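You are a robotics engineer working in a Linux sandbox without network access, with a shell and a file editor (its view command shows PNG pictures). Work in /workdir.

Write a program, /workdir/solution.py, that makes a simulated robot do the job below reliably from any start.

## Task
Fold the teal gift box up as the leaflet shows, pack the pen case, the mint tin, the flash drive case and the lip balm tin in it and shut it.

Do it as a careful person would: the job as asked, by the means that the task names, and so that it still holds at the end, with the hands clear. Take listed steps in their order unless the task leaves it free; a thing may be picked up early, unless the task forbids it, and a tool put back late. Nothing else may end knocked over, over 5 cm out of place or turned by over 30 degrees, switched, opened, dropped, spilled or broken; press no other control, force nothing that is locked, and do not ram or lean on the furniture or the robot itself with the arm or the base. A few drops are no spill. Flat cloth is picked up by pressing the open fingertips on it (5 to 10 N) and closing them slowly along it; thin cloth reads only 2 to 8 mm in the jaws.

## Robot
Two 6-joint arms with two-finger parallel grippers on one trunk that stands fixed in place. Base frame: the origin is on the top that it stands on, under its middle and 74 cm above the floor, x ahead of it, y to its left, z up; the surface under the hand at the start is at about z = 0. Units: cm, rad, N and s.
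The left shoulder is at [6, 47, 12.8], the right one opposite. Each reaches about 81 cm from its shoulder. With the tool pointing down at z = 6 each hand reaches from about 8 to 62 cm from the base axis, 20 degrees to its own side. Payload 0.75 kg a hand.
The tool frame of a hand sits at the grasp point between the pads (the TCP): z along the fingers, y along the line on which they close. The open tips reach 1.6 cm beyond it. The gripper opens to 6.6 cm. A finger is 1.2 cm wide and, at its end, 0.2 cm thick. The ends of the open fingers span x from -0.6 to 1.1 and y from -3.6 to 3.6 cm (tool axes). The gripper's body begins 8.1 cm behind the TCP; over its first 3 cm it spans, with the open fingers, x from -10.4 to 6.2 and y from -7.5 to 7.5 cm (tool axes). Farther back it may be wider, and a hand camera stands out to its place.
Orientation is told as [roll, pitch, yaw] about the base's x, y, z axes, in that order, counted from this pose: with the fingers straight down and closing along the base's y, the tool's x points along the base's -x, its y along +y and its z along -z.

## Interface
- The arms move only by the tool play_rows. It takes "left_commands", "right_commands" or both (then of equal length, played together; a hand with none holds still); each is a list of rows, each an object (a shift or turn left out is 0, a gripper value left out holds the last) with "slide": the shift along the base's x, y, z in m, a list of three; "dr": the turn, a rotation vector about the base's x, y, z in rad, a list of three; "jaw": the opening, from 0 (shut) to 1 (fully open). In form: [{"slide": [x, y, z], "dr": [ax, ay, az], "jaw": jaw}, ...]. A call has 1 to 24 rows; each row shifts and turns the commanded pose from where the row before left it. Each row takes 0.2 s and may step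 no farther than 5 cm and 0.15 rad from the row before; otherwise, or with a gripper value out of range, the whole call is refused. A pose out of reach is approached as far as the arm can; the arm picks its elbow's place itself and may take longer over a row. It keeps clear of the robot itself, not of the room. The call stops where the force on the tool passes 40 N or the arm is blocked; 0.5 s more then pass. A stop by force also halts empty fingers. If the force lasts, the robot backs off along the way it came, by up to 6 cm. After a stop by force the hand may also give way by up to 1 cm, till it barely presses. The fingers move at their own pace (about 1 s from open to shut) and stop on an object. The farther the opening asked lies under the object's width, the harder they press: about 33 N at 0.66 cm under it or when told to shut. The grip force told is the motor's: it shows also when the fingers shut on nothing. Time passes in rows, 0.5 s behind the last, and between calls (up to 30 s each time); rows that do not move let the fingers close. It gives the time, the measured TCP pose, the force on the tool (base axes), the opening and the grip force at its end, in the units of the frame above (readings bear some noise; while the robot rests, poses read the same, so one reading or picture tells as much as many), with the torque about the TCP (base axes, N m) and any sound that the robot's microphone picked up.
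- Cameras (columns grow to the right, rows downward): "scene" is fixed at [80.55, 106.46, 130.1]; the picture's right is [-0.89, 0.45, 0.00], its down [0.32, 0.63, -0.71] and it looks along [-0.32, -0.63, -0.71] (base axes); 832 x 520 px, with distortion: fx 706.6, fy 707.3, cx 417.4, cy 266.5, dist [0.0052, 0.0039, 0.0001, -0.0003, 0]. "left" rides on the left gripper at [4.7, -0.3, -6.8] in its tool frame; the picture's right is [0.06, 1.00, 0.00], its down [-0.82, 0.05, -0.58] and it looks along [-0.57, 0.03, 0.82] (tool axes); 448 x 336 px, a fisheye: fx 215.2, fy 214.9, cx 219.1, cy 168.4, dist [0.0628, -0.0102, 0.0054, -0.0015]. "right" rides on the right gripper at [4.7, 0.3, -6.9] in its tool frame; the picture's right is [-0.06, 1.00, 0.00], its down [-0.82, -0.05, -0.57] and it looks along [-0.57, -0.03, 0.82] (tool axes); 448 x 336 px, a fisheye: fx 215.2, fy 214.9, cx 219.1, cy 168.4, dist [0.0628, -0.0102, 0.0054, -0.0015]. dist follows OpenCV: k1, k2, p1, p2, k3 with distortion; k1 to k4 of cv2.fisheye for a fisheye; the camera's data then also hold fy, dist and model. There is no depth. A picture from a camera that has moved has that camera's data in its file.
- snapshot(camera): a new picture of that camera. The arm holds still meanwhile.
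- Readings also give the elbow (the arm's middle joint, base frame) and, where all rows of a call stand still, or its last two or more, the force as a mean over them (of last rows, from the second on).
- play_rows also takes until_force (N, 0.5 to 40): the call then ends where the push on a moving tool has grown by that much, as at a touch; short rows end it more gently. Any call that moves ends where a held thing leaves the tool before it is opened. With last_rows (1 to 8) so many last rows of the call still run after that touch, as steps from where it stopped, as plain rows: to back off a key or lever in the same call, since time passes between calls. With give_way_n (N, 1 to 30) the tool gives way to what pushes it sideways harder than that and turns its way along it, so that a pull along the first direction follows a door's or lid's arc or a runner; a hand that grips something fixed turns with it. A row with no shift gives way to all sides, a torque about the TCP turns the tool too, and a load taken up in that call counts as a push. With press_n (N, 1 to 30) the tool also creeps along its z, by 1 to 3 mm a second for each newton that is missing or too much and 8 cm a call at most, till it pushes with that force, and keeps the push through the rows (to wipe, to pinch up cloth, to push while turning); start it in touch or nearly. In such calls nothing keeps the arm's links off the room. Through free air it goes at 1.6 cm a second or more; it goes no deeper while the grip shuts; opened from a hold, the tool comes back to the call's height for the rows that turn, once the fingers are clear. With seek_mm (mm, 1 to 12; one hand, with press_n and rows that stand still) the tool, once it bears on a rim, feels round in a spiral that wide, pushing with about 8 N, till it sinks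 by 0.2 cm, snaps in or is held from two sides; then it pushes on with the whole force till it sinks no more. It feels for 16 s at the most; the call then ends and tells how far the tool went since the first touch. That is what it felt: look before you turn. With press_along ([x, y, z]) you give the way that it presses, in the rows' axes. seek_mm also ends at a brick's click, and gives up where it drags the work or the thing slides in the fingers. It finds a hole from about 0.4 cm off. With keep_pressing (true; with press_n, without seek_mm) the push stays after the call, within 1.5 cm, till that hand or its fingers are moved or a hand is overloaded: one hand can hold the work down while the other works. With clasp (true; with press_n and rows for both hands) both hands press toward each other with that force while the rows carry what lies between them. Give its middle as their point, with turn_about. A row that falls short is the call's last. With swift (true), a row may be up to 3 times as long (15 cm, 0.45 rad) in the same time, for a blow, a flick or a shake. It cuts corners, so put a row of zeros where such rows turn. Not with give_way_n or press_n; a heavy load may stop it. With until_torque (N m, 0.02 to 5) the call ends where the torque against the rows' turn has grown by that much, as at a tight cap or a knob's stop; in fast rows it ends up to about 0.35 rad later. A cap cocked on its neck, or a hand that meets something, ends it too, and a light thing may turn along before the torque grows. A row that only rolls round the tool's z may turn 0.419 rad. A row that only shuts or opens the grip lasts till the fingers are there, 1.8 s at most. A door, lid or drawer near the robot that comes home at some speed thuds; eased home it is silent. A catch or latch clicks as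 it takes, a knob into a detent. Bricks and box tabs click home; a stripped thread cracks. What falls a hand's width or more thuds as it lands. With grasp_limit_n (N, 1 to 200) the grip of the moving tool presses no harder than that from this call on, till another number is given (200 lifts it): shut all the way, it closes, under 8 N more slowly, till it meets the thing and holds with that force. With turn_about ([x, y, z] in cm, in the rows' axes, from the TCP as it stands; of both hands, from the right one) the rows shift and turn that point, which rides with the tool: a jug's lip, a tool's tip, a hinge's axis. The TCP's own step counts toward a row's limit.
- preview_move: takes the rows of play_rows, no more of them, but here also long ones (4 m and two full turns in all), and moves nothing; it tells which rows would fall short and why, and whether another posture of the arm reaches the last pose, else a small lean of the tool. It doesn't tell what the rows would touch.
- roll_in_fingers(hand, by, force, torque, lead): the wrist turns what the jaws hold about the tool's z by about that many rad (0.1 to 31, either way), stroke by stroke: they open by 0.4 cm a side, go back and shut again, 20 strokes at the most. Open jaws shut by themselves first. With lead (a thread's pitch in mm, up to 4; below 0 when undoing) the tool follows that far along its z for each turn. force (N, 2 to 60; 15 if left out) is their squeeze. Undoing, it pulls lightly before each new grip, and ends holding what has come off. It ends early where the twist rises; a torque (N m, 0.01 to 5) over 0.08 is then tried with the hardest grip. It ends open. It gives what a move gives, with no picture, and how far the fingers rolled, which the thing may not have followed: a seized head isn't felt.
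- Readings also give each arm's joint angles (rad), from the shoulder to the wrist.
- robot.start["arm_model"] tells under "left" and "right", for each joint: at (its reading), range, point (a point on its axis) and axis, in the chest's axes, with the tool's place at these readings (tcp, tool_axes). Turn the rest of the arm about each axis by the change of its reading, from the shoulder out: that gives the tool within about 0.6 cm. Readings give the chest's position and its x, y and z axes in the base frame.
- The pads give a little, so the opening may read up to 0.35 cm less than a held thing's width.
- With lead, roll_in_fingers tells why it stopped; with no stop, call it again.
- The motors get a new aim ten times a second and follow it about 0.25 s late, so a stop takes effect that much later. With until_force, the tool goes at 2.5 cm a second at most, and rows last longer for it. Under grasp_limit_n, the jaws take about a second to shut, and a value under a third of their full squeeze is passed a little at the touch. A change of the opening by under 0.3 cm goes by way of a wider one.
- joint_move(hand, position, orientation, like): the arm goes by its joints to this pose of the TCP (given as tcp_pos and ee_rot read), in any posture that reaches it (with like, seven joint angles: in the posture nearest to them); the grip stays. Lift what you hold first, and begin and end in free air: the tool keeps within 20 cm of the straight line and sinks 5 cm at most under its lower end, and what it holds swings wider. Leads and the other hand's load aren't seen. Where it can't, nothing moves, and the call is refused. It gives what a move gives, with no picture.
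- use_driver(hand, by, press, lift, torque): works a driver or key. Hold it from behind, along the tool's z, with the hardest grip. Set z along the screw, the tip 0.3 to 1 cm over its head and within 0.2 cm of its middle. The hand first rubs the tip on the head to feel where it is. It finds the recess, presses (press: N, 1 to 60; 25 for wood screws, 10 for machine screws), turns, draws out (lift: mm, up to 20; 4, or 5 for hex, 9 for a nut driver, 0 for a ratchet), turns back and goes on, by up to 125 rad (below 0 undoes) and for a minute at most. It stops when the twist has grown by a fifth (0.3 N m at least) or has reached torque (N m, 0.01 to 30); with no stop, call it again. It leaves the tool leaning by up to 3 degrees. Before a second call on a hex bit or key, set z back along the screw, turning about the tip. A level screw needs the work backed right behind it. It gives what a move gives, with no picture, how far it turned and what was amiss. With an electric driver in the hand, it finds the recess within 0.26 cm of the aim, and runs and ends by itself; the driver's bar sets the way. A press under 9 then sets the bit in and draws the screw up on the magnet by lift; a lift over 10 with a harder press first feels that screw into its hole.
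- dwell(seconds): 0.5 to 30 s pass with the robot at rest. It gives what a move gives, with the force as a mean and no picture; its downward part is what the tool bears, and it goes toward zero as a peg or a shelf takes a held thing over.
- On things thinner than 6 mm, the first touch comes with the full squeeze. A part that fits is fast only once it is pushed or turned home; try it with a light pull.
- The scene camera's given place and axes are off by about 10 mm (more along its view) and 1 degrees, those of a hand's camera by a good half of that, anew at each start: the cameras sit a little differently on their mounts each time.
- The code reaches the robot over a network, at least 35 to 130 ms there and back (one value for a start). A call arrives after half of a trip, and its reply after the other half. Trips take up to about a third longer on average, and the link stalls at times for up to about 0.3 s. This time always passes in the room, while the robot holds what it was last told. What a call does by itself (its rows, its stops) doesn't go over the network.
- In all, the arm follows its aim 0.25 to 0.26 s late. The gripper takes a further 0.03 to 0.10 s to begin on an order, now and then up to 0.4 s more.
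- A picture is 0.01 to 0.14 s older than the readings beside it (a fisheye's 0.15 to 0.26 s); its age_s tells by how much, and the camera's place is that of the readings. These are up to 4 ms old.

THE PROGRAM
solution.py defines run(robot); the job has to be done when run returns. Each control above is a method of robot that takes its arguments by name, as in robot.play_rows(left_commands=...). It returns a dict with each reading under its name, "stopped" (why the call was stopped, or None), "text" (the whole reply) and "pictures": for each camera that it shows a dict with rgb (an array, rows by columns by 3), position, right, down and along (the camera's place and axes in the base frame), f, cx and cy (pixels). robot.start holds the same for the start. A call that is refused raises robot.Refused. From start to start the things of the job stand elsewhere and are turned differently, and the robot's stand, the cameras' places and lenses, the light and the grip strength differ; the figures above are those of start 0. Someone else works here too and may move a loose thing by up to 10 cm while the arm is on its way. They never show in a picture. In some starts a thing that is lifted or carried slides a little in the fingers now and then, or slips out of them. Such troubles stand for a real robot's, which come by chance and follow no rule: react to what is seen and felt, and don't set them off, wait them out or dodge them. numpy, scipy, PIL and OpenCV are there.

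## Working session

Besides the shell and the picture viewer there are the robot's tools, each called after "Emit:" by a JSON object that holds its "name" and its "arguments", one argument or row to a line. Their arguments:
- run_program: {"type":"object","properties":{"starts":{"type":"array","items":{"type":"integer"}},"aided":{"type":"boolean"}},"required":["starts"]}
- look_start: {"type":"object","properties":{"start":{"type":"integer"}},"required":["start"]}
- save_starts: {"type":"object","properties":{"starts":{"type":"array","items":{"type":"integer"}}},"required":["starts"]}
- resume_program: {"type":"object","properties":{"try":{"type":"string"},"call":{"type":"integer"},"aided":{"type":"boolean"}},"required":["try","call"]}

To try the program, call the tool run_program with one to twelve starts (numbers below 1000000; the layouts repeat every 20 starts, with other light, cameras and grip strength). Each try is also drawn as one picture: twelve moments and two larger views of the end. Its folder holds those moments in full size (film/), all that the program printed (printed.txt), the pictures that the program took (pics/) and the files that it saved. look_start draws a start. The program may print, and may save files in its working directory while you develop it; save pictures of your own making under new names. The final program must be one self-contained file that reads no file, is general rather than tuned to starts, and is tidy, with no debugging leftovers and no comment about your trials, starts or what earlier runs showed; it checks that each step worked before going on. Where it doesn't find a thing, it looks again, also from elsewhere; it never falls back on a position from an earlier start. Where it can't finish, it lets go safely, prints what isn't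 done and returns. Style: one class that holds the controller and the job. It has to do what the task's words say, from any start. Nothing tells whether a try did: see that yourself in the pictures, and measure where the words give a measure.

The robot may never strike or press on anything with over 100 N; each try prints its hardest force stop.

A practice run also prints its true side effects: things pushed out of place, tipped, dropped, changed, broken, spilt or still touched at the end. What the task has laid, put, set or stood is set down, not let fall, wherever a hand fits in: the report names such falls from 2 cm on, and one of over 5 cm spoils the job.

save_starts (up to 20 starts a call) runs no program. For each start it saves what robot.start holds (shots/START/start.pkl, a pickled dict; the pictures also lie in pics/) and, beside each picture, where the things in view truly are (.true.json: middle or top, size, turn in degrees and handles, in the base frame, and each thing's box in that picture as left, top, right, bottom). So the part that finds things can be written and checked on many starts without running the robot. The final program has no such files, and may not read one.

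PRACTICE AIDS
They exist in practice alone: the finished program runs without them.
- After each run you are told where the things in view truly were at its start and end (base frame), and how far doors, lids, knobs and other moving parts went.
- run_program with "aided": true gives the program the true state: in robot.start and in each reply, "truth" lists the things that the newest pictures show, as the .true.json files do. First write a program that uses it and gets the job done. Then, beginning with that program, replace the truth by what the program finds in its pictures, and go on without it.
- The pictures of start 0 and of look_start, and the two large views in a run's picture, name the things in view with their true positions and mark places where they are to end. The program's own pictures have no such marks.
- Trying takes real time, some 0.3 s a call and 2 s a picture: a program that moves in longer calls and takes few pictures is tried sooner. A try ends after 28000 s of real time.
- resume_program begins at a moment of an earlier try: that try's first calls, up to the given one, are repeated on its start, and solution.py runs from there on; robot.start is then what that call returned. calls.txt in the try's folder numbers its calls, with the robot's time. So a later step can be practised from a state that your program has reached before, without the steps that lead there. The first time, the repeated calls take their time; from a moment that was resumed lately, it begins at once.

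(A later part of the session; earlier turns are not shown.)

View /workdir/v/a.png

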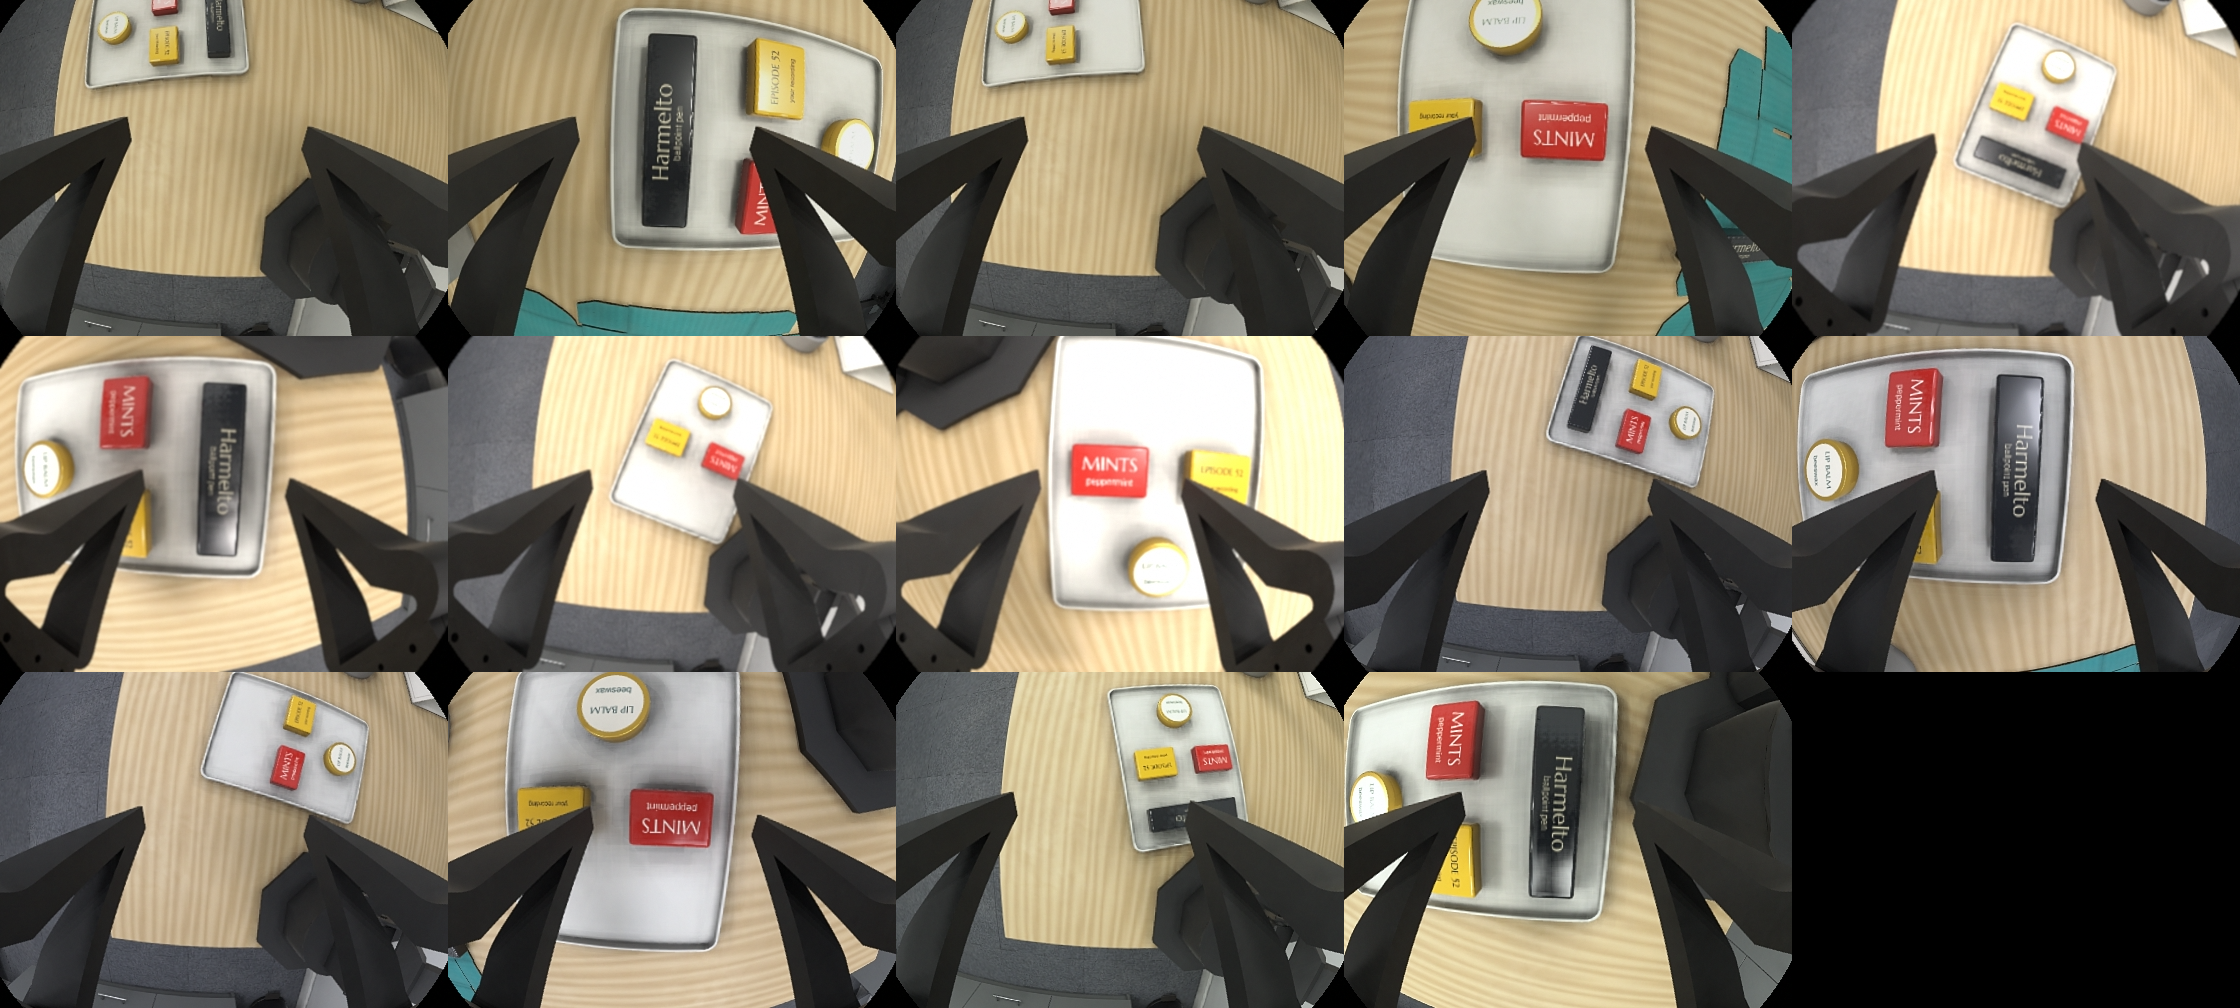

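```bash
cd /workdir; wc -l src/*.py harness.py; cat src/a_head.py
```

```text
  386 src/a_head.py
  350 src/b_ctl.py
  208 src/c_job.py
  277 src/d_job.py
   73 src/e_pack.py
    2 src/f_steps.py
   64 harness.py
 1360 total
"""Fold the teal gift box, pack the four items in it and shut it.

Work is planned in the box's frame: u runs toward the front wall, v to its left,
z up, in cm; angles are in degrees unless they are joint angles.
"""
import re
from types import SimpleNamespace

import cv2
import numpy as np
from scipy.optimize import least_squares
from scipy.spatial.transform import Rotation

X, Y, Z = np.eye(3)
DOWN = np.diag([-1.0, 1.0, -1.0])  # tool axes at zero roll, pitch and yaw

# Arm: the joints that move, and how they yield to gravity, friction and load.
JOINTS = [0, 1, 3, 4, 5, 6]
STIFFNESS = np.array([150, 300, 300, 40, 70, 20.0])  # N m / rad
FRICTION = np.radians([0.16, 0.42, 0.35, 0.13, 0.22, 0.15])
LOAD_FRICTION = np.radians([0, 0.078, 0, 0, 0, 0])  # per N m of gravity
SAG = np.radians([0, 0.165, 0.085, 0.7, 0.2, 0])  # per N m of gravity
# Unknown errors of an arm: joint offsets, base shift, base tilt, tool tilt, flex.
ARM_SIGMA = np.r_[np.radians([1.2, 1.5, 1.5, 4, 2, 4]), 0.7, 0.7, 0.3,
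                  np.radians([0.3, 0.3, 0.35, 0.35, 0.1, 0.15])]
JAW = 6.6  # the widest opening
TIP = np.array([0.35, 0.0, 1.6])  # between the fingertips, tool axes
# Points on the gripper's body: its bar and the housings of its two cameras.
BODY = np.array([(x, y, z) for z in (-8.1, -11.1) for x, y in (
    [(x, y) for x in (-2, 2) for y in (-7.5, -5, 5, 7.5)]
    + [(x, y) for x in (-10.4, -8, -5, 6.2) for y in (-2.4, 2.4)])] + [(6.2, 0, -6.3), (3.5, 0, -5.3)])

# The blank. Panel: parent, point on its hinge, hinge axis, outline when flat.
CARD = 0.3


def mirror(outline):
    return [(u, -v) for u, v in outline][::-1]


def both(half):
    return half + mirror(half)


PANELS = {
    "base": (None, (0, 0), (1, 0), both([(7.15, 9.65), (-7.15, 9.65)])),
    "front": ("base", (7.15, 0), (0, -1), both([(11.85, 9.65), (7.15, 9.65)])),
    "top": ("front", (11.85, 0), (0, -1), both([(12.5, 9.3), (11.85, 9.3)])),
    "inner": ("top", (12.5, 0), (0, -1), both(
        [(16.95, 3.65), (17.25, 3.8), (17.25, 6.9), (16.95, 7.05), (16.95, 9.0), (12.5, 9.25)])),
    "back": ("base", (-7.15, 0), (0, 1), both([(-7.15, 9.65), (-11.9, 9.65)])),
    "lid": ("back", (-11.9, 0), (0, 1), both([(-11.9, 9.25), (-25.2, 9.25)])),
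    "flap": ("lid", (-25.2, 0), (0, 1), both([(-25.2, 8.6), (-29.0, 7.5)])),
}
for _s, _n, _m in ((1, "+", list), (-1, "-", mirror)):
    PANELS["side" + _n] = ("base", (0, 9.65 * _s), (_s, 0), _m(
        [(6.85, 9.65), (6.85, 14.35), (-6.95, 14.35), (-6.95, 9.65)]))
    PANELS["front ear" + _n] = ("side" + _n, (6.85, 0), (0, -1), _m(
        [(12.75, 9.95), (12.75, 13.1), (10.8, 14.15), (6.85, 14.15), (6.85, 9.95)]))
    PANELS["back ear" + _n] = ("side" + _n, (-6.95, 0), (0, 1), _m(
        [(-6.95, 9.95), (-6.95, 14.15), (-10.3, 14.15), (-12.25, 13.3), (-12.25, 9.95)]))
    PANELS["wing" + _n] = ("lid", (0, 9.25 * _s), (_s, 0), _m(
        [(-12.3, 9.25), (-12.8, 10.2), (-14.2, 11.6), (-16.5, 12.9), (-22.9, 12.9), (-24.3, 9.25)]))
NAMES = list(PANELS)
SLOT = [(6.15, 3.55), (6.15, 7.15), (6.7, 7.15), (6.7, 3.55)]

# The gifts: size along the jaws' line, across it and up; colour; place in the box.
GIFTS = {
    "pen case": SimpleNamespace(size=(3.2, 13.0, 2.0), colour="dark", round=False, place=(-4.6, 0.0)),
    "mint tin": SimpleNamespace(size=(5.6, 3.8, 1.8), colour="red", round=False, place=(1.2, -5.4)),
    "flash drive case": SimpleNamespace(size=(5.4, 4.0, 1.9), colour="yellow", round=False, place=(1.2, -0.3)),
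    "lip balm tin": SimpleNamespace(size=(5.0, 5.0, 1.9), colour="yellow", round=True, place=(1.4, 5.2)),
}


class Trouble(Exception):
    """A step could not be done."""


# ---------------------------------------------------------------- geometry

def turn(vector):
    return cv2.Rodrigues(np.array(vector, float))[0]


def about(axis, degrees):
    return turn(axis * np.radians(degrees))


def turn_of(matrix):
    return Rotation.from_matrix(matrix).as_rotvec()


def heading(degrees):
    return about(Z, degrees)[:, 0]


def leaning(toward, tilt, spin=0, aside=0):
    """Tool axes with the hand leaning to a heading; at no spin the -y finger is the lower."""
    return about(Z, toward + 90) @ about(X, tilt) @ about(Y, aside) @ about(Z, spin) @ DOWN


def forward(arm, q):
    """Tool place, axes, Jacobian and gravity torques at joint angles q."""
    R, t, axes, points = np.eye(3), np.zeros(3), np.zeros((6, 3)), np.zeros((6, 3))
    for i in range(6):
        axes[i], points[i] = R @ arm.axes[i], R @ arm.points[i] + t
        R = R @ turn(arm.axes[i] * (q[i] - arm.at[i]))
        t = points[i] - R @ arm.points[i]
    p, R = R @ arm.tcp + t, R @ arm.tool
    J = np.vstack([np.cross(axes, p - points).T, axes.T])
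    weight = np.zeros(6)
    for mass, centre, n in ((0.8, points[1:3].mean(0), 2), (0.6, points[[2, 4]].mean(0), 3),
                            (0.3, points[4], 4), (0.9, points[4] + 9 * R[:, 2], 6)):
        d = centre - points[:n]
        weight[:n] += 0.098 * mass * (d[:, 0] * axes[:n, 1] - d[:, 1] * axes[:n, 0])
    return p, R, J, weight


def actual(arm, q, error):
    """Where the tool truly is when the joints read q."""
    flex = np.r_[0, error[13:15], 0, 0, 0] * forward(arm, q)[3]
    p, R, J, _ = forward(arm, q + error[:6] + flex)
    base, tilt = turn([*error[9:11], 0]), turn([*error[11:13], 0])
    p = base @ (p - arm.points[1]) + arm.points[1] + error[6:9]
    return p + base @ R @ (TIP - tilt @ TIP), base @ R @ tilt, J


def inverse(model, p, R, q):
    """Joint angles near q that bring a model's tool to a pose, and the miss in cm."""
    q = np.array(q, float)
    for _ in range(60):
        at, axes, J = model(q)[:3]
        miss = np.r_[p - at, 20 * turn_of(R @ axes.T)]
        if np.linalg.norm(miss) < 2e-3:
            break
        J = np.vstack([J[:3], 20 * J[3:]])
        step = J.T @ np.linalg.solve(J @ J.T + 0.3 * np.eye(6), miss)
        q += step * min(1, 0.4 / abs(step).max())
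    return q, np.linalg.norm(miss)


def panel_frames(angles):
    """Each panel's turn and shift from the flat blank, in the box's frame."""
    frames = {"base": (np.eye(3), np.zeros(3))}
    for name in NAMES[1:]:
        parent, point, axis, _ = PANELS[name]
        R, p = about(np.array([*axis, 0.0]), angles[name]), np.array([*point, CARD / 2])
        above, shift = frames[parent]
        frames[name] = (above @ R, above @ (p - R @ p) + shift)
    return frames


def within(outline, points):
    a = np.array(outline, float)
    b, x, y = np.roll(a, -1, 0), points[:, :1], points[:, 1:2]
    crossing = (b[:, 0] - a[:, 0]) * (y - a[:, 1]) / (b[:, 1] - a[:, 1] + 1e-12) + a[:, 0]
    return (((a[:, 1] > y) != (b[:, 1] > y)) & (x < crossing)).sum(1) % 2 == 1


def first_panel(frames, eye, points):
    """How far along the rays from the eye through the points card is met (1 is the point)."""
    best = np.full(len(points), np.inf)
    for name, (R, t) in frames.items():
        start, ray = (eye - t) @ R, (points - eye) @ R
        s = (CARD / 2 - start[2]) / (ray[:, 2] + 1e-12)
        hit = (s > 0) & (s < best) & within(PANELS[name][3], start + s[:, None] * ray)
        best[hit] = s[hit]
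    return best


def edge_samples():
    """Points along every panel's outline: place, outward way, panel, whether on a cut edge."""
    rows = []
    for index, name in enumerate(NAMES):
        for ring in [PANELS[name][3]] + ([SLOT, mirror(SLOT)] if name == "base" else []):
            for a, b in zip(np.array(ring, float), np.roll(ring, -1, 0)):
                length = np.linalg.norm(b - a)
                count = int(length / 0.4) if length > 0.9 else 0
                rows += [[*(a + (b - a) * (k + 0.5) / count), CARD / 2,
                          (b - a)[1] / length, (a - b)[0] / length, 0, index] for k in range(count)]
    rows = np.array(rows)
    place, out, panel = rows[:, :3], rows[:, 3:6], rows[:, 6].astype(int)
    joined = sum(within(PANELS[n][3], place + 0.1 * out) & (panel != i) for i, n in enumerate(NAMES))
    return place, out, panel, joined == 0


def edge_places(frames):
    R, shift = (np.array([frames[n][k] for n in NAMES])[EDGE_PANEL] for k in (0, 1))
    return np.einsum("nij,nj->ni", R, EDGE) + shift


def carried_by(name, hinge):
    return name is not None and (name == hinge or carried_by(PANELS[name][0], hinge))


EDGE, EDGE_OUT, EDGE_PANEL, EDGE_CUT = edge_samples()
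ROLLED_IN = (EDGE_PANEL == 0) & EDGE_CUT | np.array([name.startswith("front ear") for name in NAMES])[EDGE_PANEL]
CARRIES = np.array([[carried_by(name, hinge) for hinge in NAMES] for name in NAMES])


# ---------------------------------------------------------------- pictures

def camera_axes(camera):
    return np.array([camera["right"], camera["down"], camera["along"]], float)


def carried(camera, R, shift):
    """The camera after its frame is turned and shifted."""
    right, down, along = camera_axes(camera) @ R.T
    return dict(camera, position=R @ camera["position"] + shift, right=right, down=down, along=along)


def project(camera, points):
    q, k = (points - np.array(camera["position"])) @ camera_axes(camera).T, camera["dist"]
    if camera["model"] == "fisheye":
        r = np.hypot(q[..., 0], q[..., 1]) + 1e-9
        a = np.arctan2(r, q[..., 2])
        scale = a * np.polyval([k[3], k[2], k[1], k[0], 1], np.minimum(a * a, 3)) / r
    else:
        depth = np.maximum(q[..., 2], 1e-3)
        r2 = np.minimum((q[..., 0] ** 2 + q[..., 1] ** 2) / depth ** 2, 2)
        scale = (1 + r2 * (k[0] + r2 * k[1])) / depth
    return q[..., :2] * scale[..., None] * [camera["f"], camera["fy"]] + [camera["cx"], camera["cy"]]


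def sample(image, pixels):
    """Image values at any array of pixel places; zero outside the image."""
    flat = np.clip(pixels.reshape(-1, 2), -9, 9999).astype(np.float32)
    padded = np.pad(flat, ((0, 1024 - len(flat) % 1024), (0, 0))).reshape(-1, 1024, 2)
    values = cv2.remap(image, padded, None, cv2.INTER_LINEAR, borderValue=0)
    return values.reshape(-1, *image.shape[2:])[:len(flat)].reshape(pixels.shape[:-1] + image.shape[2:])


def across(camera, points, along, outward):
    """Pixels of points on edges, and the unit pixel ways across those edges, pointing outward."""
    pixels = project(camera, points)
    way = (project(camera, points + 0.02 * along) - pixels)[:, ::-1] * [1, -1]
    way *= np.sign((way * (project(camera, points + 0.02 * outward) - pixels)).sum(1))[:, None]
    return pixels, way / (np.linalg.norm(way, axis=1)[:, None] + 1e-12)


def colour_maps(rgb):
    """Teal strength, teal purity, and where the view is free of the robot's black parts."""
    image = cv2.GaussianBlur(rgb.astype(np.float32), (0, 0), 0.6)
    strength = image[..., 1:].mean(2) - image[..., 0]
    purity = strength / (image.mean(2) + 25)
    dark = ((image.max(2) < 0.45 * np.percentile(image.max(2), 90)) & (purity < 0.25)).astype(np.uint8)
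    solid = cv2.dilate(cv2.morphologyEx(dark, cv2.MORPH_OPEN, np.ones((8, 8))), np.ones((5, 5)))
    return strength, purity, (1 - solid).astype(np.float32)


def finger_edges(opening):
    """Points on the fingers' outlines as the hand's camera sees them, in tool axes."""
    front, back = np.array([0.836, opening / 2 + 0.317, 1.6]), np.array([-0.136, opening / 2, 1.6])
    lines = ((front, np.array([0.2, 0.417, -1]), np.linspace(0.3, 2.5, 10), [1, 0, 0.3]),
             (back, np.array([-0.37, 0.104, -1]), np.linspace(0.3, 5, 12), [0, -1, 0]),
             (back, 0.972 * X, np.linspace(0.2, 0.8, 5), [0, -1, 0]))
    rows = np.array([np.array([start + t * way, way, out]) * [1, side, 1]
                     for side in (-1, 1) for start, way, ts, out in lines for t in ts])
    return rows[:, 0], rows[:, 1], rows[:, 2]


def mount_from_fingers(camera, opening):
    """The hand camera's true place in tool axes, from where it shows the fingers."""
    def nudged(x):
        R = turn(x[3:])
        return carried(camera, R, camera["position"] - R @ camera["position"] + x[:3])

    value = camera["rgb"].astype(np.float32).max(2)
    points, along, outward = finger_edges(opening)
    soft, way = np.log(cv2.GaussianBlur(value, (0, 0), 1.5) + 20), across(camera, points, along, outward)[1]
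    x = np.zeros(6)
    for span, step, gap in ((2.4, 0.2, 4), (0.2, 0.05, 2)):
        line = np.arange(-span, span + 0.01, step)
        shifts = np.stack(np.meshgrid(line, line, line), -1).reshape(-1, 3) + x[:3]
        pixels = project(camera, points - shifts[:, None])
        contrast = sample(soft, pixels + gap * way) - sample(soft, pixels - gap * way)
        x[:3] = shifts[np.minimum(contrast, 0.8).mean(1).argmax()]
    sharp = cv2.GaussianBlur(value, (0, 0), 0.6)
    for reach in (6, 4, 3):
        pixels, way = across(nudged(x), points, along, outward)
        steps = np.arange(-reach, reach + 0.01, 0.25)
        profile = sample(sharp, pixels[:, None] + way[:, None] * steps[:, None])
        rise = profile[:, 4:] - profile[:, :-4]
        target, seen = (pixels * way).sum(1) + steps[2:-2][rise.argmax(1)], rise.max(1) > 12
        fit = least_squares(
            lambda y: np.r_[55 * y[3:], ((project(nudged(y), points) * way).sum(1) - target)[seen]],
            x, loss="soft_l1", f_scale=0.5)
        x = fit.x
    return nudged(x), np.mean(abs(fit.fun[3:]) < 1) * seen.mean() if seen.any() else 0


def visible_edges(camera, angles):
    """Where teal should end in a picture: points, pixels, ways across, and sample numbers."""
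    frames = panel_frames(angles)
    R = np.array([frames[n][0] for n in NAMES])[EDGE_PANEL]
    middle = edge_places(frames)
    out, normal, eye = np.einsum("nij,nj->ni", R, EDGE_OUT), R[:, :, 2], camera["position"]
    sight = middle - eye
    distance = np.linalg.norm(sight, axis=1)
    sight /= distance[:, None]
    along, facing = np.cross(normal, out), (normal * sight).sum(1)
    beyond = np.cross(along, sight)
    beyond *= (np.sign((beyond * out).sum(1)) / np.linalg.norm(beyond, axis=1))[:, None]
    points = middle + CARD / 2 * np.where(EDGE_CUT[:, None], -np.sign(facing)[:, None] * normal, beyond)
    strip = EDGE_CUT & (-(out * sight).sum(1) * CARD * camera["f"] / distance > 1.5)
    ahead = first_panel(frames, eye, points + 0.25 * beyond)
    clear = (np.isinf(ahead) | (strip & (ahead > 1 - 0.5 / distance)) | (EDGE_PANEL == 0) & EDGE_CUT
             & (ahead > 1 - 0.5 / distance)) & (first_panel(frames, eye, points) > 1 - 0.5 / distance)
    clear &= ~(ROLLED_IN & (angles["front"] + angles["top"] > 130))
    pixels, way = across(camera, points, along, beyond)
    size = np.array(camera["rgb"].shape[1::-1])
    keep = np.nonzero(clear & (abs(facing) > 0.08) & ((pixels > 4) & (pixels < size - 5)).all(1))[0]
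    return points[keep], pixels[keep], way[keep], keep, frames


def teal_ends(maps, pixels, way, reach):
    """How far along each way the teal really ends, and whether it was found within reach."""
    steps = np.arange(-reach - 2, reach + 2.01, 0.5)
    line = pixels[:, None] + way[:, None] * steps[:, None]
    strength, purity, free = (sample(m, line) for m in maps)
    drop = strength[:, 3:-5] - strength[:, 5:-3]
    ends = (purity[:, :-8] > 0.25) & (purity[:, 6:-2] < 0.7 * purity[:, :-8]) & (free[:, 8:] > 0.9)
    score = np.where(ends, drop, 0) * np.exp(-0.5 * (steps[4:-4] / reach) ** 2)
    rows, best = np.arange(len(pixels)), score.argmax(1)
    found = (score[rows, best] > 4) & (best > 0) & (best < drop.shape[1] - 1)
    a, b, c = (drop[rows, np.clip(best + k, 0, drop.shape[1] - 1)] for k in (-1, 0, 1))
    fine = np.clip(0.5 * (a - c) / np.minimum(a - 2 * b + c, -1e-6), -1, 1)
    return steps[4:-4][best] + 0.5 * fine, found


def fit_box(camera, pivot, angles, prior):
    """Fit the camera's pose (shift, turn about the pivot) and the hinges' angles to a picture.

    Gives the change of those values, their covariance, and for each panel how many of its
    edge points were in view and how many of those matched.
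    """
    maps, information = colour_maps(camera["rgb"]), np.linalg.inv(prior)
    x, covariance = np.zeros(len(prior)), prior
    for reach in (32, 22, 15, 10, 6, 4, 3, 2.5):
        R = turn(x[3:6])
        view = carried(camera, R, pivot - R @ pivot + x[:3])
        bent = {name: angles[name] + change for name, change in zip(NAMES, x[6:])}
        points, pixels, way, index, frames = visible_edges(view, bent)
        slope = np.stack([((project(view, points + 0.01 * e) - pixels) * way).sum(1) for e in np.eye(3)], 1) * 100
        J = np.hstack([-slope, -np.cross(points - pivot - x[:3], slope), np.zeros((len(points), len(NAMES)))])
        for k, name in enumerate(NAMES[1:], 1):
            (axes, shift), (_, point, axis, _) = frames[name], PANELS[name]
            swing = np.cross(axes @ [*axis, 0], points - axes @ [*point, CARD / 2] - shift)
            J[:, 6 + k] = np.radians((swing * slope).sum(1)) * CARRIES[EDGE_PANEL[index], k]
        offset, found = teal_ends(maps, pixels, way, reach)
        step, noise = np.zeros(len(x)), max(reach / 3, 1.0)
        for _ in range(4):
            weight = found / (1 + (2 * (offset - J @ step) / noise) ** 2) / noise ** 2
            covariance = np.linalg.inv(J.T @ (J * weight[:, None]) + information)
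            step = covariance @ (J.T @ (weight * offset) - information @ x)
        x = x + step
    in_view = (sample(maps[2], pixels + 2 * way) > 0.9) & (sample(maps[2], pixels - 2 * way) > 0.9)
    matched = found & (abs(offset - J @ step) < 1.2)
    counts = [np.bincount(EDGE_PANEL[index][m], minlength=len(NAMES)) for m in (in_view | matched, matched)]
    return x, covariance, counts[0], counts[1]


def search_box(camera, angles, guess, spans):
    """The box's place and heading near a guess that best explain the teal in a picture."""
    _, purity, free = colour_maps(camera["rgb"])
    evidence = cv2.GaussianBlur(np.where(purity > 0.25, 1, -free).astype(np.float32), (0, 0), 1.5)
    frames = panel_frames(angles)
    card = np.array([frames[NAMES[k]][0] @ p + frames[NAMES[k]][1]
                     for p, k in zip((EDGE - 0.9 * EDGE_OUT)[::7], EDGE_PANEL[::7])])
    around = np.array([frames[NAMES[k]][0] @ p + frames[NAMES[k]][1]
                       for p, k in zip((EDGE + 1.5 * EDGE_OUT)[::4], EDGE_PANEL[::4])])
    eye = (camera["position"] - [*guess[:2], 0]) @ about(Z, guess[2])
    around = around[np.isinf(first_panel(frames, eye, around))]
    points, sign = np.vstack([card, around]), np.r_[np.ones(len(card)), -np.ones(len(around))]
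    best = (-np.inf, guess)
    for (span, sweep), step, swing in ((spans, 2, 8), ((2, 8), 0.5, 2)):
        line, (x, y, yaw) = np.arange(-span, span + 0.01, step), best[1]
        places = np.stack(np.meshgrid(x + line, y + line, 0), -1).reshape(-1, 1, 3)
        for h in yaw + np.arange(-sweep, sweep + 0.01, swing):
            score = sample(evidence, project(camera, places + points @ about(Z, h).T)) @ sign / len(sign)
            if score.max() > best[0]:
                best = (score.max(), np.array([*places[score.argmax(), 0, :2], h]))
    return best
```

```bash
cd /workdir; cat src/b_ctl.py
```

```text
class BoxPacker:
    """Holds the two-arm controller, what is known of the box, and the job."""

    def __init__(self, robot):
        self.robot, self.reading = robot, robot.start
        self.arms = {hand: self.new_arm(hand, k) for k, hand in enumerate(("left", "right"))}
        # One filter holds the box's place and heading, then the errors of both arms.
        self.state = np.zeros(3 + 2 * len(ARM_SIGMA))
        self.covariance = np.diag(np.r_[2, 2, 3, ARM_SIGMA, ARM_SIGMA] ** 2)
        self.angles = dict.fromkeys(NAMES, 0.0)
        self.doubt = dict.fromkeys(NAMES, 0.2)
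        self.near, self.far = "right", "left"
        for hand in self.arms:
            self.read(hand)
            self.arms[hand].command = self.read_pose(hand)
            self.hold_here(hand)

    # ------------------------------------------------------------ arms

    def new_arm(self, hand, number):
        model, chest = self.reading["arm_model"][hand], np.array([0, 0, 12.8])
        axes = np.array(model["axis"], float)[JOINTS]
        left, _, right = np.linalg.svd(np.array(model["tool_axes"]).T)
        first = 3 + number * len(ARM_SIGMA)
        return SimpleNamespace(
            at=np.array(model["at"])[JOINTS], axes=axes / np.linalg.norm(axes, axis=1)[:, None],
            points=np.array(model["point"])[JOINTS] + chest, tcp=np.array(model["tcp"]) + chest,
            tool=left @ right, limits=np.array(model["range"])[JOINTS], mount=None,
            errors=slice(first, first + len(ARM_SIGMA)), drift=np.zeros(6), trim=np.zeros(3))

    def call(self, control, **arguments):
        reply = getattr(self.robot, control)(**arguments)
        if control != "snapshot":
            self.reading = reply
            for hand in self.arms:
                self.read(hand)
        return reply

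    def read_pose(self, hand):
        turned = Rotation.from_euler("xyz", self.reading[hand + "_ee_rot"]).as_matrix()
        return np.array(self.reading[hand + "_tcp_pos"], float), turned @ DOWN

    def read(self, hand):
        arm = self.arms[hand]
        rough = np.array(self.reading[hand + "_joint angles"])[JOINTS]
        arm.q = inverse(lambda q: forward(arm, q), *self.read_pose(hand), rough)[0]
        arm.opening, arm.force = self.reading[hand + "_opening"], np.array(self.reading[hand + "_contact_force"])

    def hold_here(self, hand):
        """Plan on from where the arm has come to rest."""
        arm = self.arms[hand]
        arm.goal, arm.aim, arm.push, arm.trim = arm.q.copy(), arm.q.copy(), np.zeros(3), np.zeros(3)

    def box_frame(self, state=None):
        x, y, yaw = (self.state if state is None else state)[:3]
        return about(Z, yaw), np.array([x, y, 0])

    def tool_pose(self, hand, q=None, state=None):
        """The tool's true place, axes and Jacobian in the box's frame."""
        arm, (B, origin) = self.arms[hand], self.box_frame(state)
        p, R, J = actual(arm, arm.q if q is None else q, (self.state if state is None else state)[arm.errors])
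        return (p - origin) @ B, B.T @ R, np.vstack([B.T @ J[:3], B.T @ J[3:]])

    def tip(self, hand, finger=0, q=None):
        """Where a fingertip (-1 or 1), or the point between them, is."""
        p, R, _ = self.tool_pose(hand, q)
        return p + R @ (TIP + finger * self.arms[hand].opening / 2 * Y)

    def posture(self, hand, p, R):
        """Joint angles for a tool pose, with the wrist unflipped; None if out of reach."""
        arm, (B, origin) = self.arms[hand], self.box_frame()
        wrist = B @ (p - 20 * R[:, 2]) + origin - arm.points[1]
        waist, x_axis, way = np.arctan2(wrist[1], wrist[0]), B @ R[:, 0], arm.axes[0, 2]
        seed = np.array([way * waist, 0.3, 1.6, 0, 1.2, way * (waist - np.arctan2(-x_axis[1], -x_axis[0]))])
        q, miss = inverse(lambda q: self.tool_pose(hand, q), p, R, seed)
        q = (q + np.pi) % (2 * np.pi) - np.pi
        inside = (q > arm.limits[:, 0] + 0.08).all() and (q < arm.limits[:, 1] - 0.08).all()
        return q if miss < 0.05 and inside and q[2] > 0.3 and q[4] > 0.15 else None

    def clearance(self, hand, p, R):
        """How far a gripper's body stays off the table, the card, the pole and the other gripper."""
        body, (B, origin) = p + BODY @ R.T, self.box_frame()
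        other, axes, _ = self.tool_pose("left" if hand == "right" else "right")
        things = np.vstack([edge_places(panel_frames(self.angles))[::3], other + BODY @ axes.T])
        around = (body @ B.T + origin)[:, :2]
        return min(body[:, 2].min(), np.linalg.norm(body[:, None] - things, axis=2).min() - 0.7,
                   np.linalg.norm(around, axis=1).min() - 4,
                   np.linalg.norm(around - self.arms[hand].points[1, :2], axis=1).min() - 9)

    def ease(self, hand, poses):
        """How well an arm gets through tool poses (1 is at ease, under 0 strained), and its joint path."""
        arm, q, worst, path = self.arms[hand], self.posture(hand, *poses[0]), 1.0, []
        for p, R in poses if q is not None else []:
            q, miss = inverse(lambda a: self.tool_pose(hand, a), p, R, q)
            inside = min((q - arm.limits[:, 0]).min(), (arm.limits[:, 1] - q).min())
            worst = min(worst, (inside - 0.08) / 0.3, (q[2] - 0.4) / 0.6, (q[4] - 0.2) / 0.4,
                        (self.clearance(hand, p, R) - 0.7) / 1.5, 2 - 20 * miss)
            path.append(q)
        return (worst if path else -9), path

    def passes(self, hand, path):
        """Whether the robot's own preview lets an arm through a joint path."""
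        arm = self.arms[hand]
        path = [*np.linspace(arm.goal, path[0], 5)[1:-1], *path]
        poses = [arm.command] + [forward(arm, q)[:2] for q in path]
        rows = [{"slide": list((p - p0) / 100), "dr": list(turn_of(R @ R0.T))}
                for (p0, R0), (p, R) in zip(poses, poses[1:])]
        text = self.robot.preview_move(**{hand + "_commands": rows})["text"]
        if 'every row is in reach' not in text: self.note('preview', text[:200])
        return "short by" not in text

    def choose(self, hand, options, poses_of):
        """The option, out of (cost, option) pairs, whose tool poses suit the arm best."""
        rated = []
        for cost, option in options:
            ease, path = self.ease(hand, poses_of(option))
            rated.append((ease - cost, option, path))
        rated.sort(key=lambda r: -r[0])
        for ease, option, path in rated[:8]:
            if ease > -0.8 and self.passes(hand, path):
                self.note('choose', round(ease, 2), option)
                return option
        raise Trouble(f"the {hand} hand cannot reach its work")

    def play(self, plans, trim=True, **options):
        """Play rows of (joint goal, push on the world, jaw), making up for sag and friction."""
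        rows, source = {hand: [] for hand in plans}, []
        for k in range(max(map(len, plans.values()))):
            steps = {}
            for hand, plan in plans.items():
                arm, (q, push, jaw) = self.arms[hand], plan[min(k, len(plan) - 1)]
                _, _, J, weight = forward(arm, q)
                arm.trim = arm.trim * np.exp(-np.linalg.norm(J[:3] @ (q - arm.goal)) / 8)
                aim = q + J[:3].T @ (self.box_frame()[0] @ push) / 100 / STIFFNESS
                moving = abs(aim - arm.aim) > np.radians(0.06)
                arm.drift = np.where(moving, np.sign(aim - arm.aim), arm.drift)
                arm.goal, arm.push, arm.aim = q, push, np.where(moving, aim, arm.aim)
                p, R = forward(arm, aim - SAG * weight + (FRICTION + LOAD_FRICTION * abs(weight)) * arm.drift)[:2]
                steps[hand] = (p + arm.trim - arm.command[0], turn_of(R @ arm.command[1].T), jaw)
                arm.command = (p + arm.trim, R)
            parts = 1 + int(max(max(np.linalg.norm(s[0]) / 4.9, np.linalg.norm(s[1]) / 0.148) for s in steps.values()))
            source += [k] * parts
            for hand, (shift, turned, jaw) in steps.items():
                row = {"slide": list(shift / 100 / parts), "dr": list(turned / parts)}
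                rows[hand] += [row if jaw is None else dict(row, jaw=min(1.0, jaw / JAW))] * parts
        pins = {hand: [(arm.goal, arm.push, None)] for hand, arm in self.arms.items() if arm.push.any()}
        for first in range(0, len(source), 24):
            part = {hand + "_commands": r[first:first + 24] for hand, r in rows.items()}
            reply = self.call("play_rows", **part, **options)
            if self.heed(reply):
                row = re.search(r"row (\d+)", reply["text"])
                k = source[min(first + int(row[1]) - 1, len(source) - 1) if row else first]
                self.note('go on', k, {h: a.force for h, a in self.arms.items()})
                return self.play({**pins, **{h: p[min(k, len(p) - 1):] for h, p in plans.items()}}, trim, **options)
        for hand in plans:
            arm = self.arms[hand]
            if trim and not arm.push.any():
                self.correct(arm)

    def correct(self, arm):
        """Learn from a free arm's miss: a small one is friction, the rest a shifted command."""
        (p, R), (goal, axes) = forward(arm, arm.q)[:2], forward(arm, arm.goal)[:2]
        miss, turned = goal - p, turn_of(R @ axes.T)
        trim = np.clip(arm.trim + 0.8 * miss, -0.25, 0.25)
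        turned *= max(0.0, 1 - 0.004 / (np.linalg.norm(turned) + 1e-9))
        arm.command = (arm.command[0] - (arm.trim + 0.8 * miss - trim), turn(turned) @ arm.command[1])
        arm.trim, arm.aim = trim, arm.q.copy()

    def heed(self, reply):
        """Work the commands out anew after a call that ended early; tells if only a hold was lost."""
        short = [hand for hand in self.arms if hand + " hand out of reach" in reply["text"]]
        for hand in self.arms if reply["stopped"] else short:
            arm = self.arms[hand]
            sag = 0 if reply["stopped"] else SAG * forward(arm, arm.q)[3]
            arm.command = forward(arm, arm.q - sag)[:2]
            self.hold_here(hand)
        if "left the tool" in (reply["stopped"] or ""):
            return True
        if reply["stopped"] or short:
            raise Trouble(f"a move ended early ({reply['stopped'] or 'out of reach'})")
        return False

    def line(self, hand, poses, step=2.5, jaw=None):
        """Rows that go straight through tool poses (place, axes, push)."""
        arm, plan = self.arms[hand], []
        q, (p0, R0, _), push0 = arm.goal, self.tool_pose(hand, arm.goal), arm.push
        for p, R, push in poses:
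            turned, push = turn_of(R @ R0.T), np.zeros(3) if push is None else np.array(push, float)
            count = 1 + int(max(np.linalg.norm(p - p0) / step, np.linalg.norm(turned) / 0.11))
            for t in np.arange(1, count + 1) / count:
                q, miss = inverse(lambda a: self.tool_pose(hand, a), p0 + t * (p - p0), turn(t * turned) @ R0, q)
                if miss > 0.5:
                    raise Trouble(f"the {hand} hand cannot reach its place")
                plan.append((q, push0 + t * (push - push0), jaw))
            p0, R0, push0 = p, R, push
        return plan

    def trace(self, hand, tips, R=None, finger=0, push=None, step=2.5, jaw=None, trim=True):
        """Lead a fingertip (-1 or 1), or the point between them, through places."""
        tips, arm = np.atleast_2d(tips), self.arms[hand]
        R = self.tool_pose(hand, arm.goal)[1] if R is None else R
        offset = R @ (TIP + finger * (arm.opening if jaw is None else min(jaw, JAW)) / 2 * Y)
        pushes = push if np.ndim(push) == 2 else [push] * len(tips)
        self.play({hand: self.line(hand, [(t - offset, R, f) for t, f in zip(tips, pushes)], step, jaw)}, trim)

    def grip(self, hand, opening, force=200):
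        """Move the jaws to an opening, with a limit to their squeeze."""
        self.heed(self.call("play_rows", **{hand + "_commands": [{"jaw": min(1.0, opening / JAW)}]}, grasp_limit_n=force))

    def feel(self, hand, at, R, finger, heights):
        """Lower a fingertip through heights till it bears on something; gives the height reached."""
        arm = self.arms[hand]
        for z in heights:
            before = self.tip(hand, finger)[2]
            self.trace(hand, (*at, z), R, finger, trim=False)
            if before - self.tip(hand, finger)[2] < 0.05 and arm.force[2] > 4 or arm.force[2] > 11:
                return self.tip(hand, finger)[2]
        raise Trouble(f"the {hand} hand felt no surface")

    def touch(self, hand, at, R, finger, height):
        """Set a fingertip down gently on a surface of known height; what is felt corrects the arm."""
        arm = self.arms[hand]
        self.trace(hand, [(*at, height + 0.9), (*at, height + 0.3)], R, finger, step=0.6, trim=False)
        felt, state = self.feel(hand, at, R, finger, height + np.arange(0.15, -1, -0.13)), self.state
        if felt > height + 0.55:
            raise Trouble(f"the {hand} hand met something on its way down")
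        slope = np.zeros(len(state))
        for k in range(len(state))[arm.errors]:
            self.state = state + 1e-5 * np.eye(len(state))[k]
            slope[k] = (self.tip(hand, finger)[2] - felt) / 1e-5
        self.covariance[arm.errors.start + 8, arm.errors.start + 8] += 0.08 ** 2
        gain = self.covariance @ slope / (slope @ self.covariance @ slope + 0.03 ** 2)
        self.state = state + gain * (height - felt)
        self.covariance -= np.outer(gain, slope @ self.covariance)
        self.note('touch', hand, round(felt - height, 2), arm.force)
        self.hold_here(hand)

    def rise(self, hand, height):
        """Rows that take the fingertips straight up to a height."""
        p, R, _ = self.tool_pose(hand, self.arms[hand].goal)
        return self.line(hand, [(p + max(0.0, height - (p + R @ TIP)[2]) * Z, R, None)], 3.5)

    def flight(self, hand, tip, R, jaw=None, height=11):
        """Rows that rise, cross by the joints and come down with the fingertips' middle at a place."""
        p = np.array(tip, float) - R @ TIP
        over = self.posture(hand, p + max(0.0, height - tip[2]) * Z, R)
        if over is None:
            raise Trouble(f"the {hand} hand cannot reach its place")
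        plan = self.rise(hand, height)
        start = plan[-1][0]
        ends = np.array([self.tip(hand, q=start), self.tip(hand, q=over)])
        count = 1 + int(max(np.linalg.norm(ends[1] - ends[0]) / 3.5, abs(over - start).max() / 0.12))
        for t in np.arange(1, count + 1) / count:
            q = start + t * (over - start)
            at, axes, _ = self.tool_pose(hand, q)
            level = at + (np.interp(t, (0, 1), ends[:, 2]) - (at + axes @ TIP)[2]) * Z
            plan.append((inverse(lambda a: self.tool_pose(hand, a), level, axes, q)[0], np.zeros(3), jaw))
        drop = max(0.0, height - tip[2])
        for left in drop * np.linspace(1, 0, 1 + int(np.ceil(drop / 1.3)))[1:] ** 1.5:
            over = inverse(lambda q: self.tool_pose(hand, q), p + left * Z, R, over)[0]
            plan.append((over, np.zeros(3), jaw))
        return plan

    def fly(self, hand, tip, R, jaw=None, height=11):
        self.play({hand: self.flight(hand, tip, R, jaw, height)})

    def wait(self, seconds):
        self.call("dwell", seconds=seconds)

    def park(self, hand):
        """Swing a hand out to its own side by the joints; this also makes its command known."""
        arm = self.arms[hand]
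        self.play({hand: self.rise(hand, 16)})
        place = np.array([30, np.sign(arm.points[1, 1]) * 44, 24])
        self.call("joint_move", hand=hand, position=place.tolist(), orientation=[0, 0, 0])
        arm.command = (place, DOWN)
        self.hold_here(hand)

    # ------------------------------------------------------------ looking

    def picture(self, hand):
        """A hand camera's picture, with the camera's true place in the box's frame."""
        self.wait(0.5)
        arm, camera = self.arms[hand], self.call("snapshot", camera=hand)["pictures"][hand]
        if arm.mount is None or arm.mount[1] < 0.8 and arm.opening > 6:
            p, R = self.read_pose(hand)
            mount = mount_from_fingers(carried(camera, R.T, -p @ R), arm.opening)
            if arm.mount is None or mount[1] > arm.mount[1]:
                arm.mount = mount
        p, R, _ = self.tool_pose(hand)
        return carried(dict(arm.mount[0], rgb=camera["rgb"]), R, p)

    def loosen(self, shift, yaw):
        """Allow for the box having moved."""
        self.covariance[:3, :3] += np.diag([shift, shift, yaw]) ** 2

    def expect(self, name, angle, doubt):
        self.angles[name], self.doubt[name] = angle, doubt

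    def match(self, hand, camera, angles, doubt):
        """Fit the box to a hand's picture; gives the filter's next values and the match's tally."""
        pivot, (_, R, _) = self.tip(hand), self.tool_pose(hand)
        H = np.zeros((6, len(self.state)))
        for k in [0, 1, 2, *range(len(self.state))[self.arms[hand].errors]]:
            p, turned, _ = self.tool_pose(hand, state=self.state + 1e-5 * np.eye(len(self.state))[k])
            H[:, k] = np.r_[p + turned @ TIP - pivot, turn_of(turned @ R.T)] / 1e-5
        covariance = self.covariance.copy()
        shifts = self.arms[hand].errors.start + np.arange(6, 9)
        covariance[shifts, shifts] += 0.07 ** 2
        spread = H @ covariance @ H.T + np.diag([0.04] * 3 + [0.005] * 3) ** 2
        prior = np.diag(np.r_[np.zeros(6), [doubt[n] for n in NAMES]] ** 2)
        prior[:6, :6] = spread
        x, after, in_view, matched = fit_box(camera, pivot, angles, prior)
        gain = covariance @ H.T @ np.linalg.inv(spread)
        return SimpleNamespace(
            state=self.state + gain @ x[:6], covariance=covariance - gain @ (spread - after[:6, :6]) @ gain.T,
            angles={n: angles[n] + c for n, c in zip(NAMES, x[6:])},
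            doubt={n: min(doubt[n], max(1.5, 2 * s)) for n, s in zip(NAMES, np.sqrt(np.diag(after))[6:])},
            astray={n for n, v, m in zip(NAMES, in_view @ CARRIES, matched @ CARRIES) if v >= 6 and m < 0.55 * v},
            score=2 * matched.sum() - in_view.sum(), tally=(matched.sum(), in_view.sum()),
            good=matched.sum() >= 30 and matched.sum() > 0.6 * in_view.sum())

    def best_match(self, hand, camera, check):
        """The match, with other angles tried for panels to check or not seen where expected."""
        found = self.match(hand, camera, self.angles, self.doubt)
        for name in NAMES:
            if name in check or self.doubt[name] > 2 and name in found.astray:
                tries = [self.match(hand, camera, {**found.angles, name: a}, {**self.doubt, name: 8})
                         for a in range(5, 100, 22)]
                found = max(tries + [found], key=lambda t: (name not in t.astray, t.score))
        return found

    def look(self, hand, *check, slip=0.25):
        """Update the box's place, its hinges and the arm's errors from a hand's picture."""
        camera, before = self.picture(hand), self.state
        self.loosen(slip, 3 * slip)
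        found = self.best_match(hand, camera, check)
        if not found.good:
            x, y, yaw = search_box(camera, self.angles, np.zeros(3), (12, 40))[1]
            B, self.state = self.box_frame()[0], before.copy()
            self.state[:3] += B @ [x, y, 0] + yaw * Z
            self.loosen(1.0, 3.0)
            found = self.best_match(hand, carried(camera, about(Z, -yaw), about(Z, -yaw) @ [-x, -y, 0]), check)
        if not found.good:
            self.state = before
            raise Trouble(f"the {hand} hand's camera does not show the box as expected")
        self.state, self.covariance = found.state, found.covariance
        self.angles, self.doubt = found.angles, found.doubt
        return found
```

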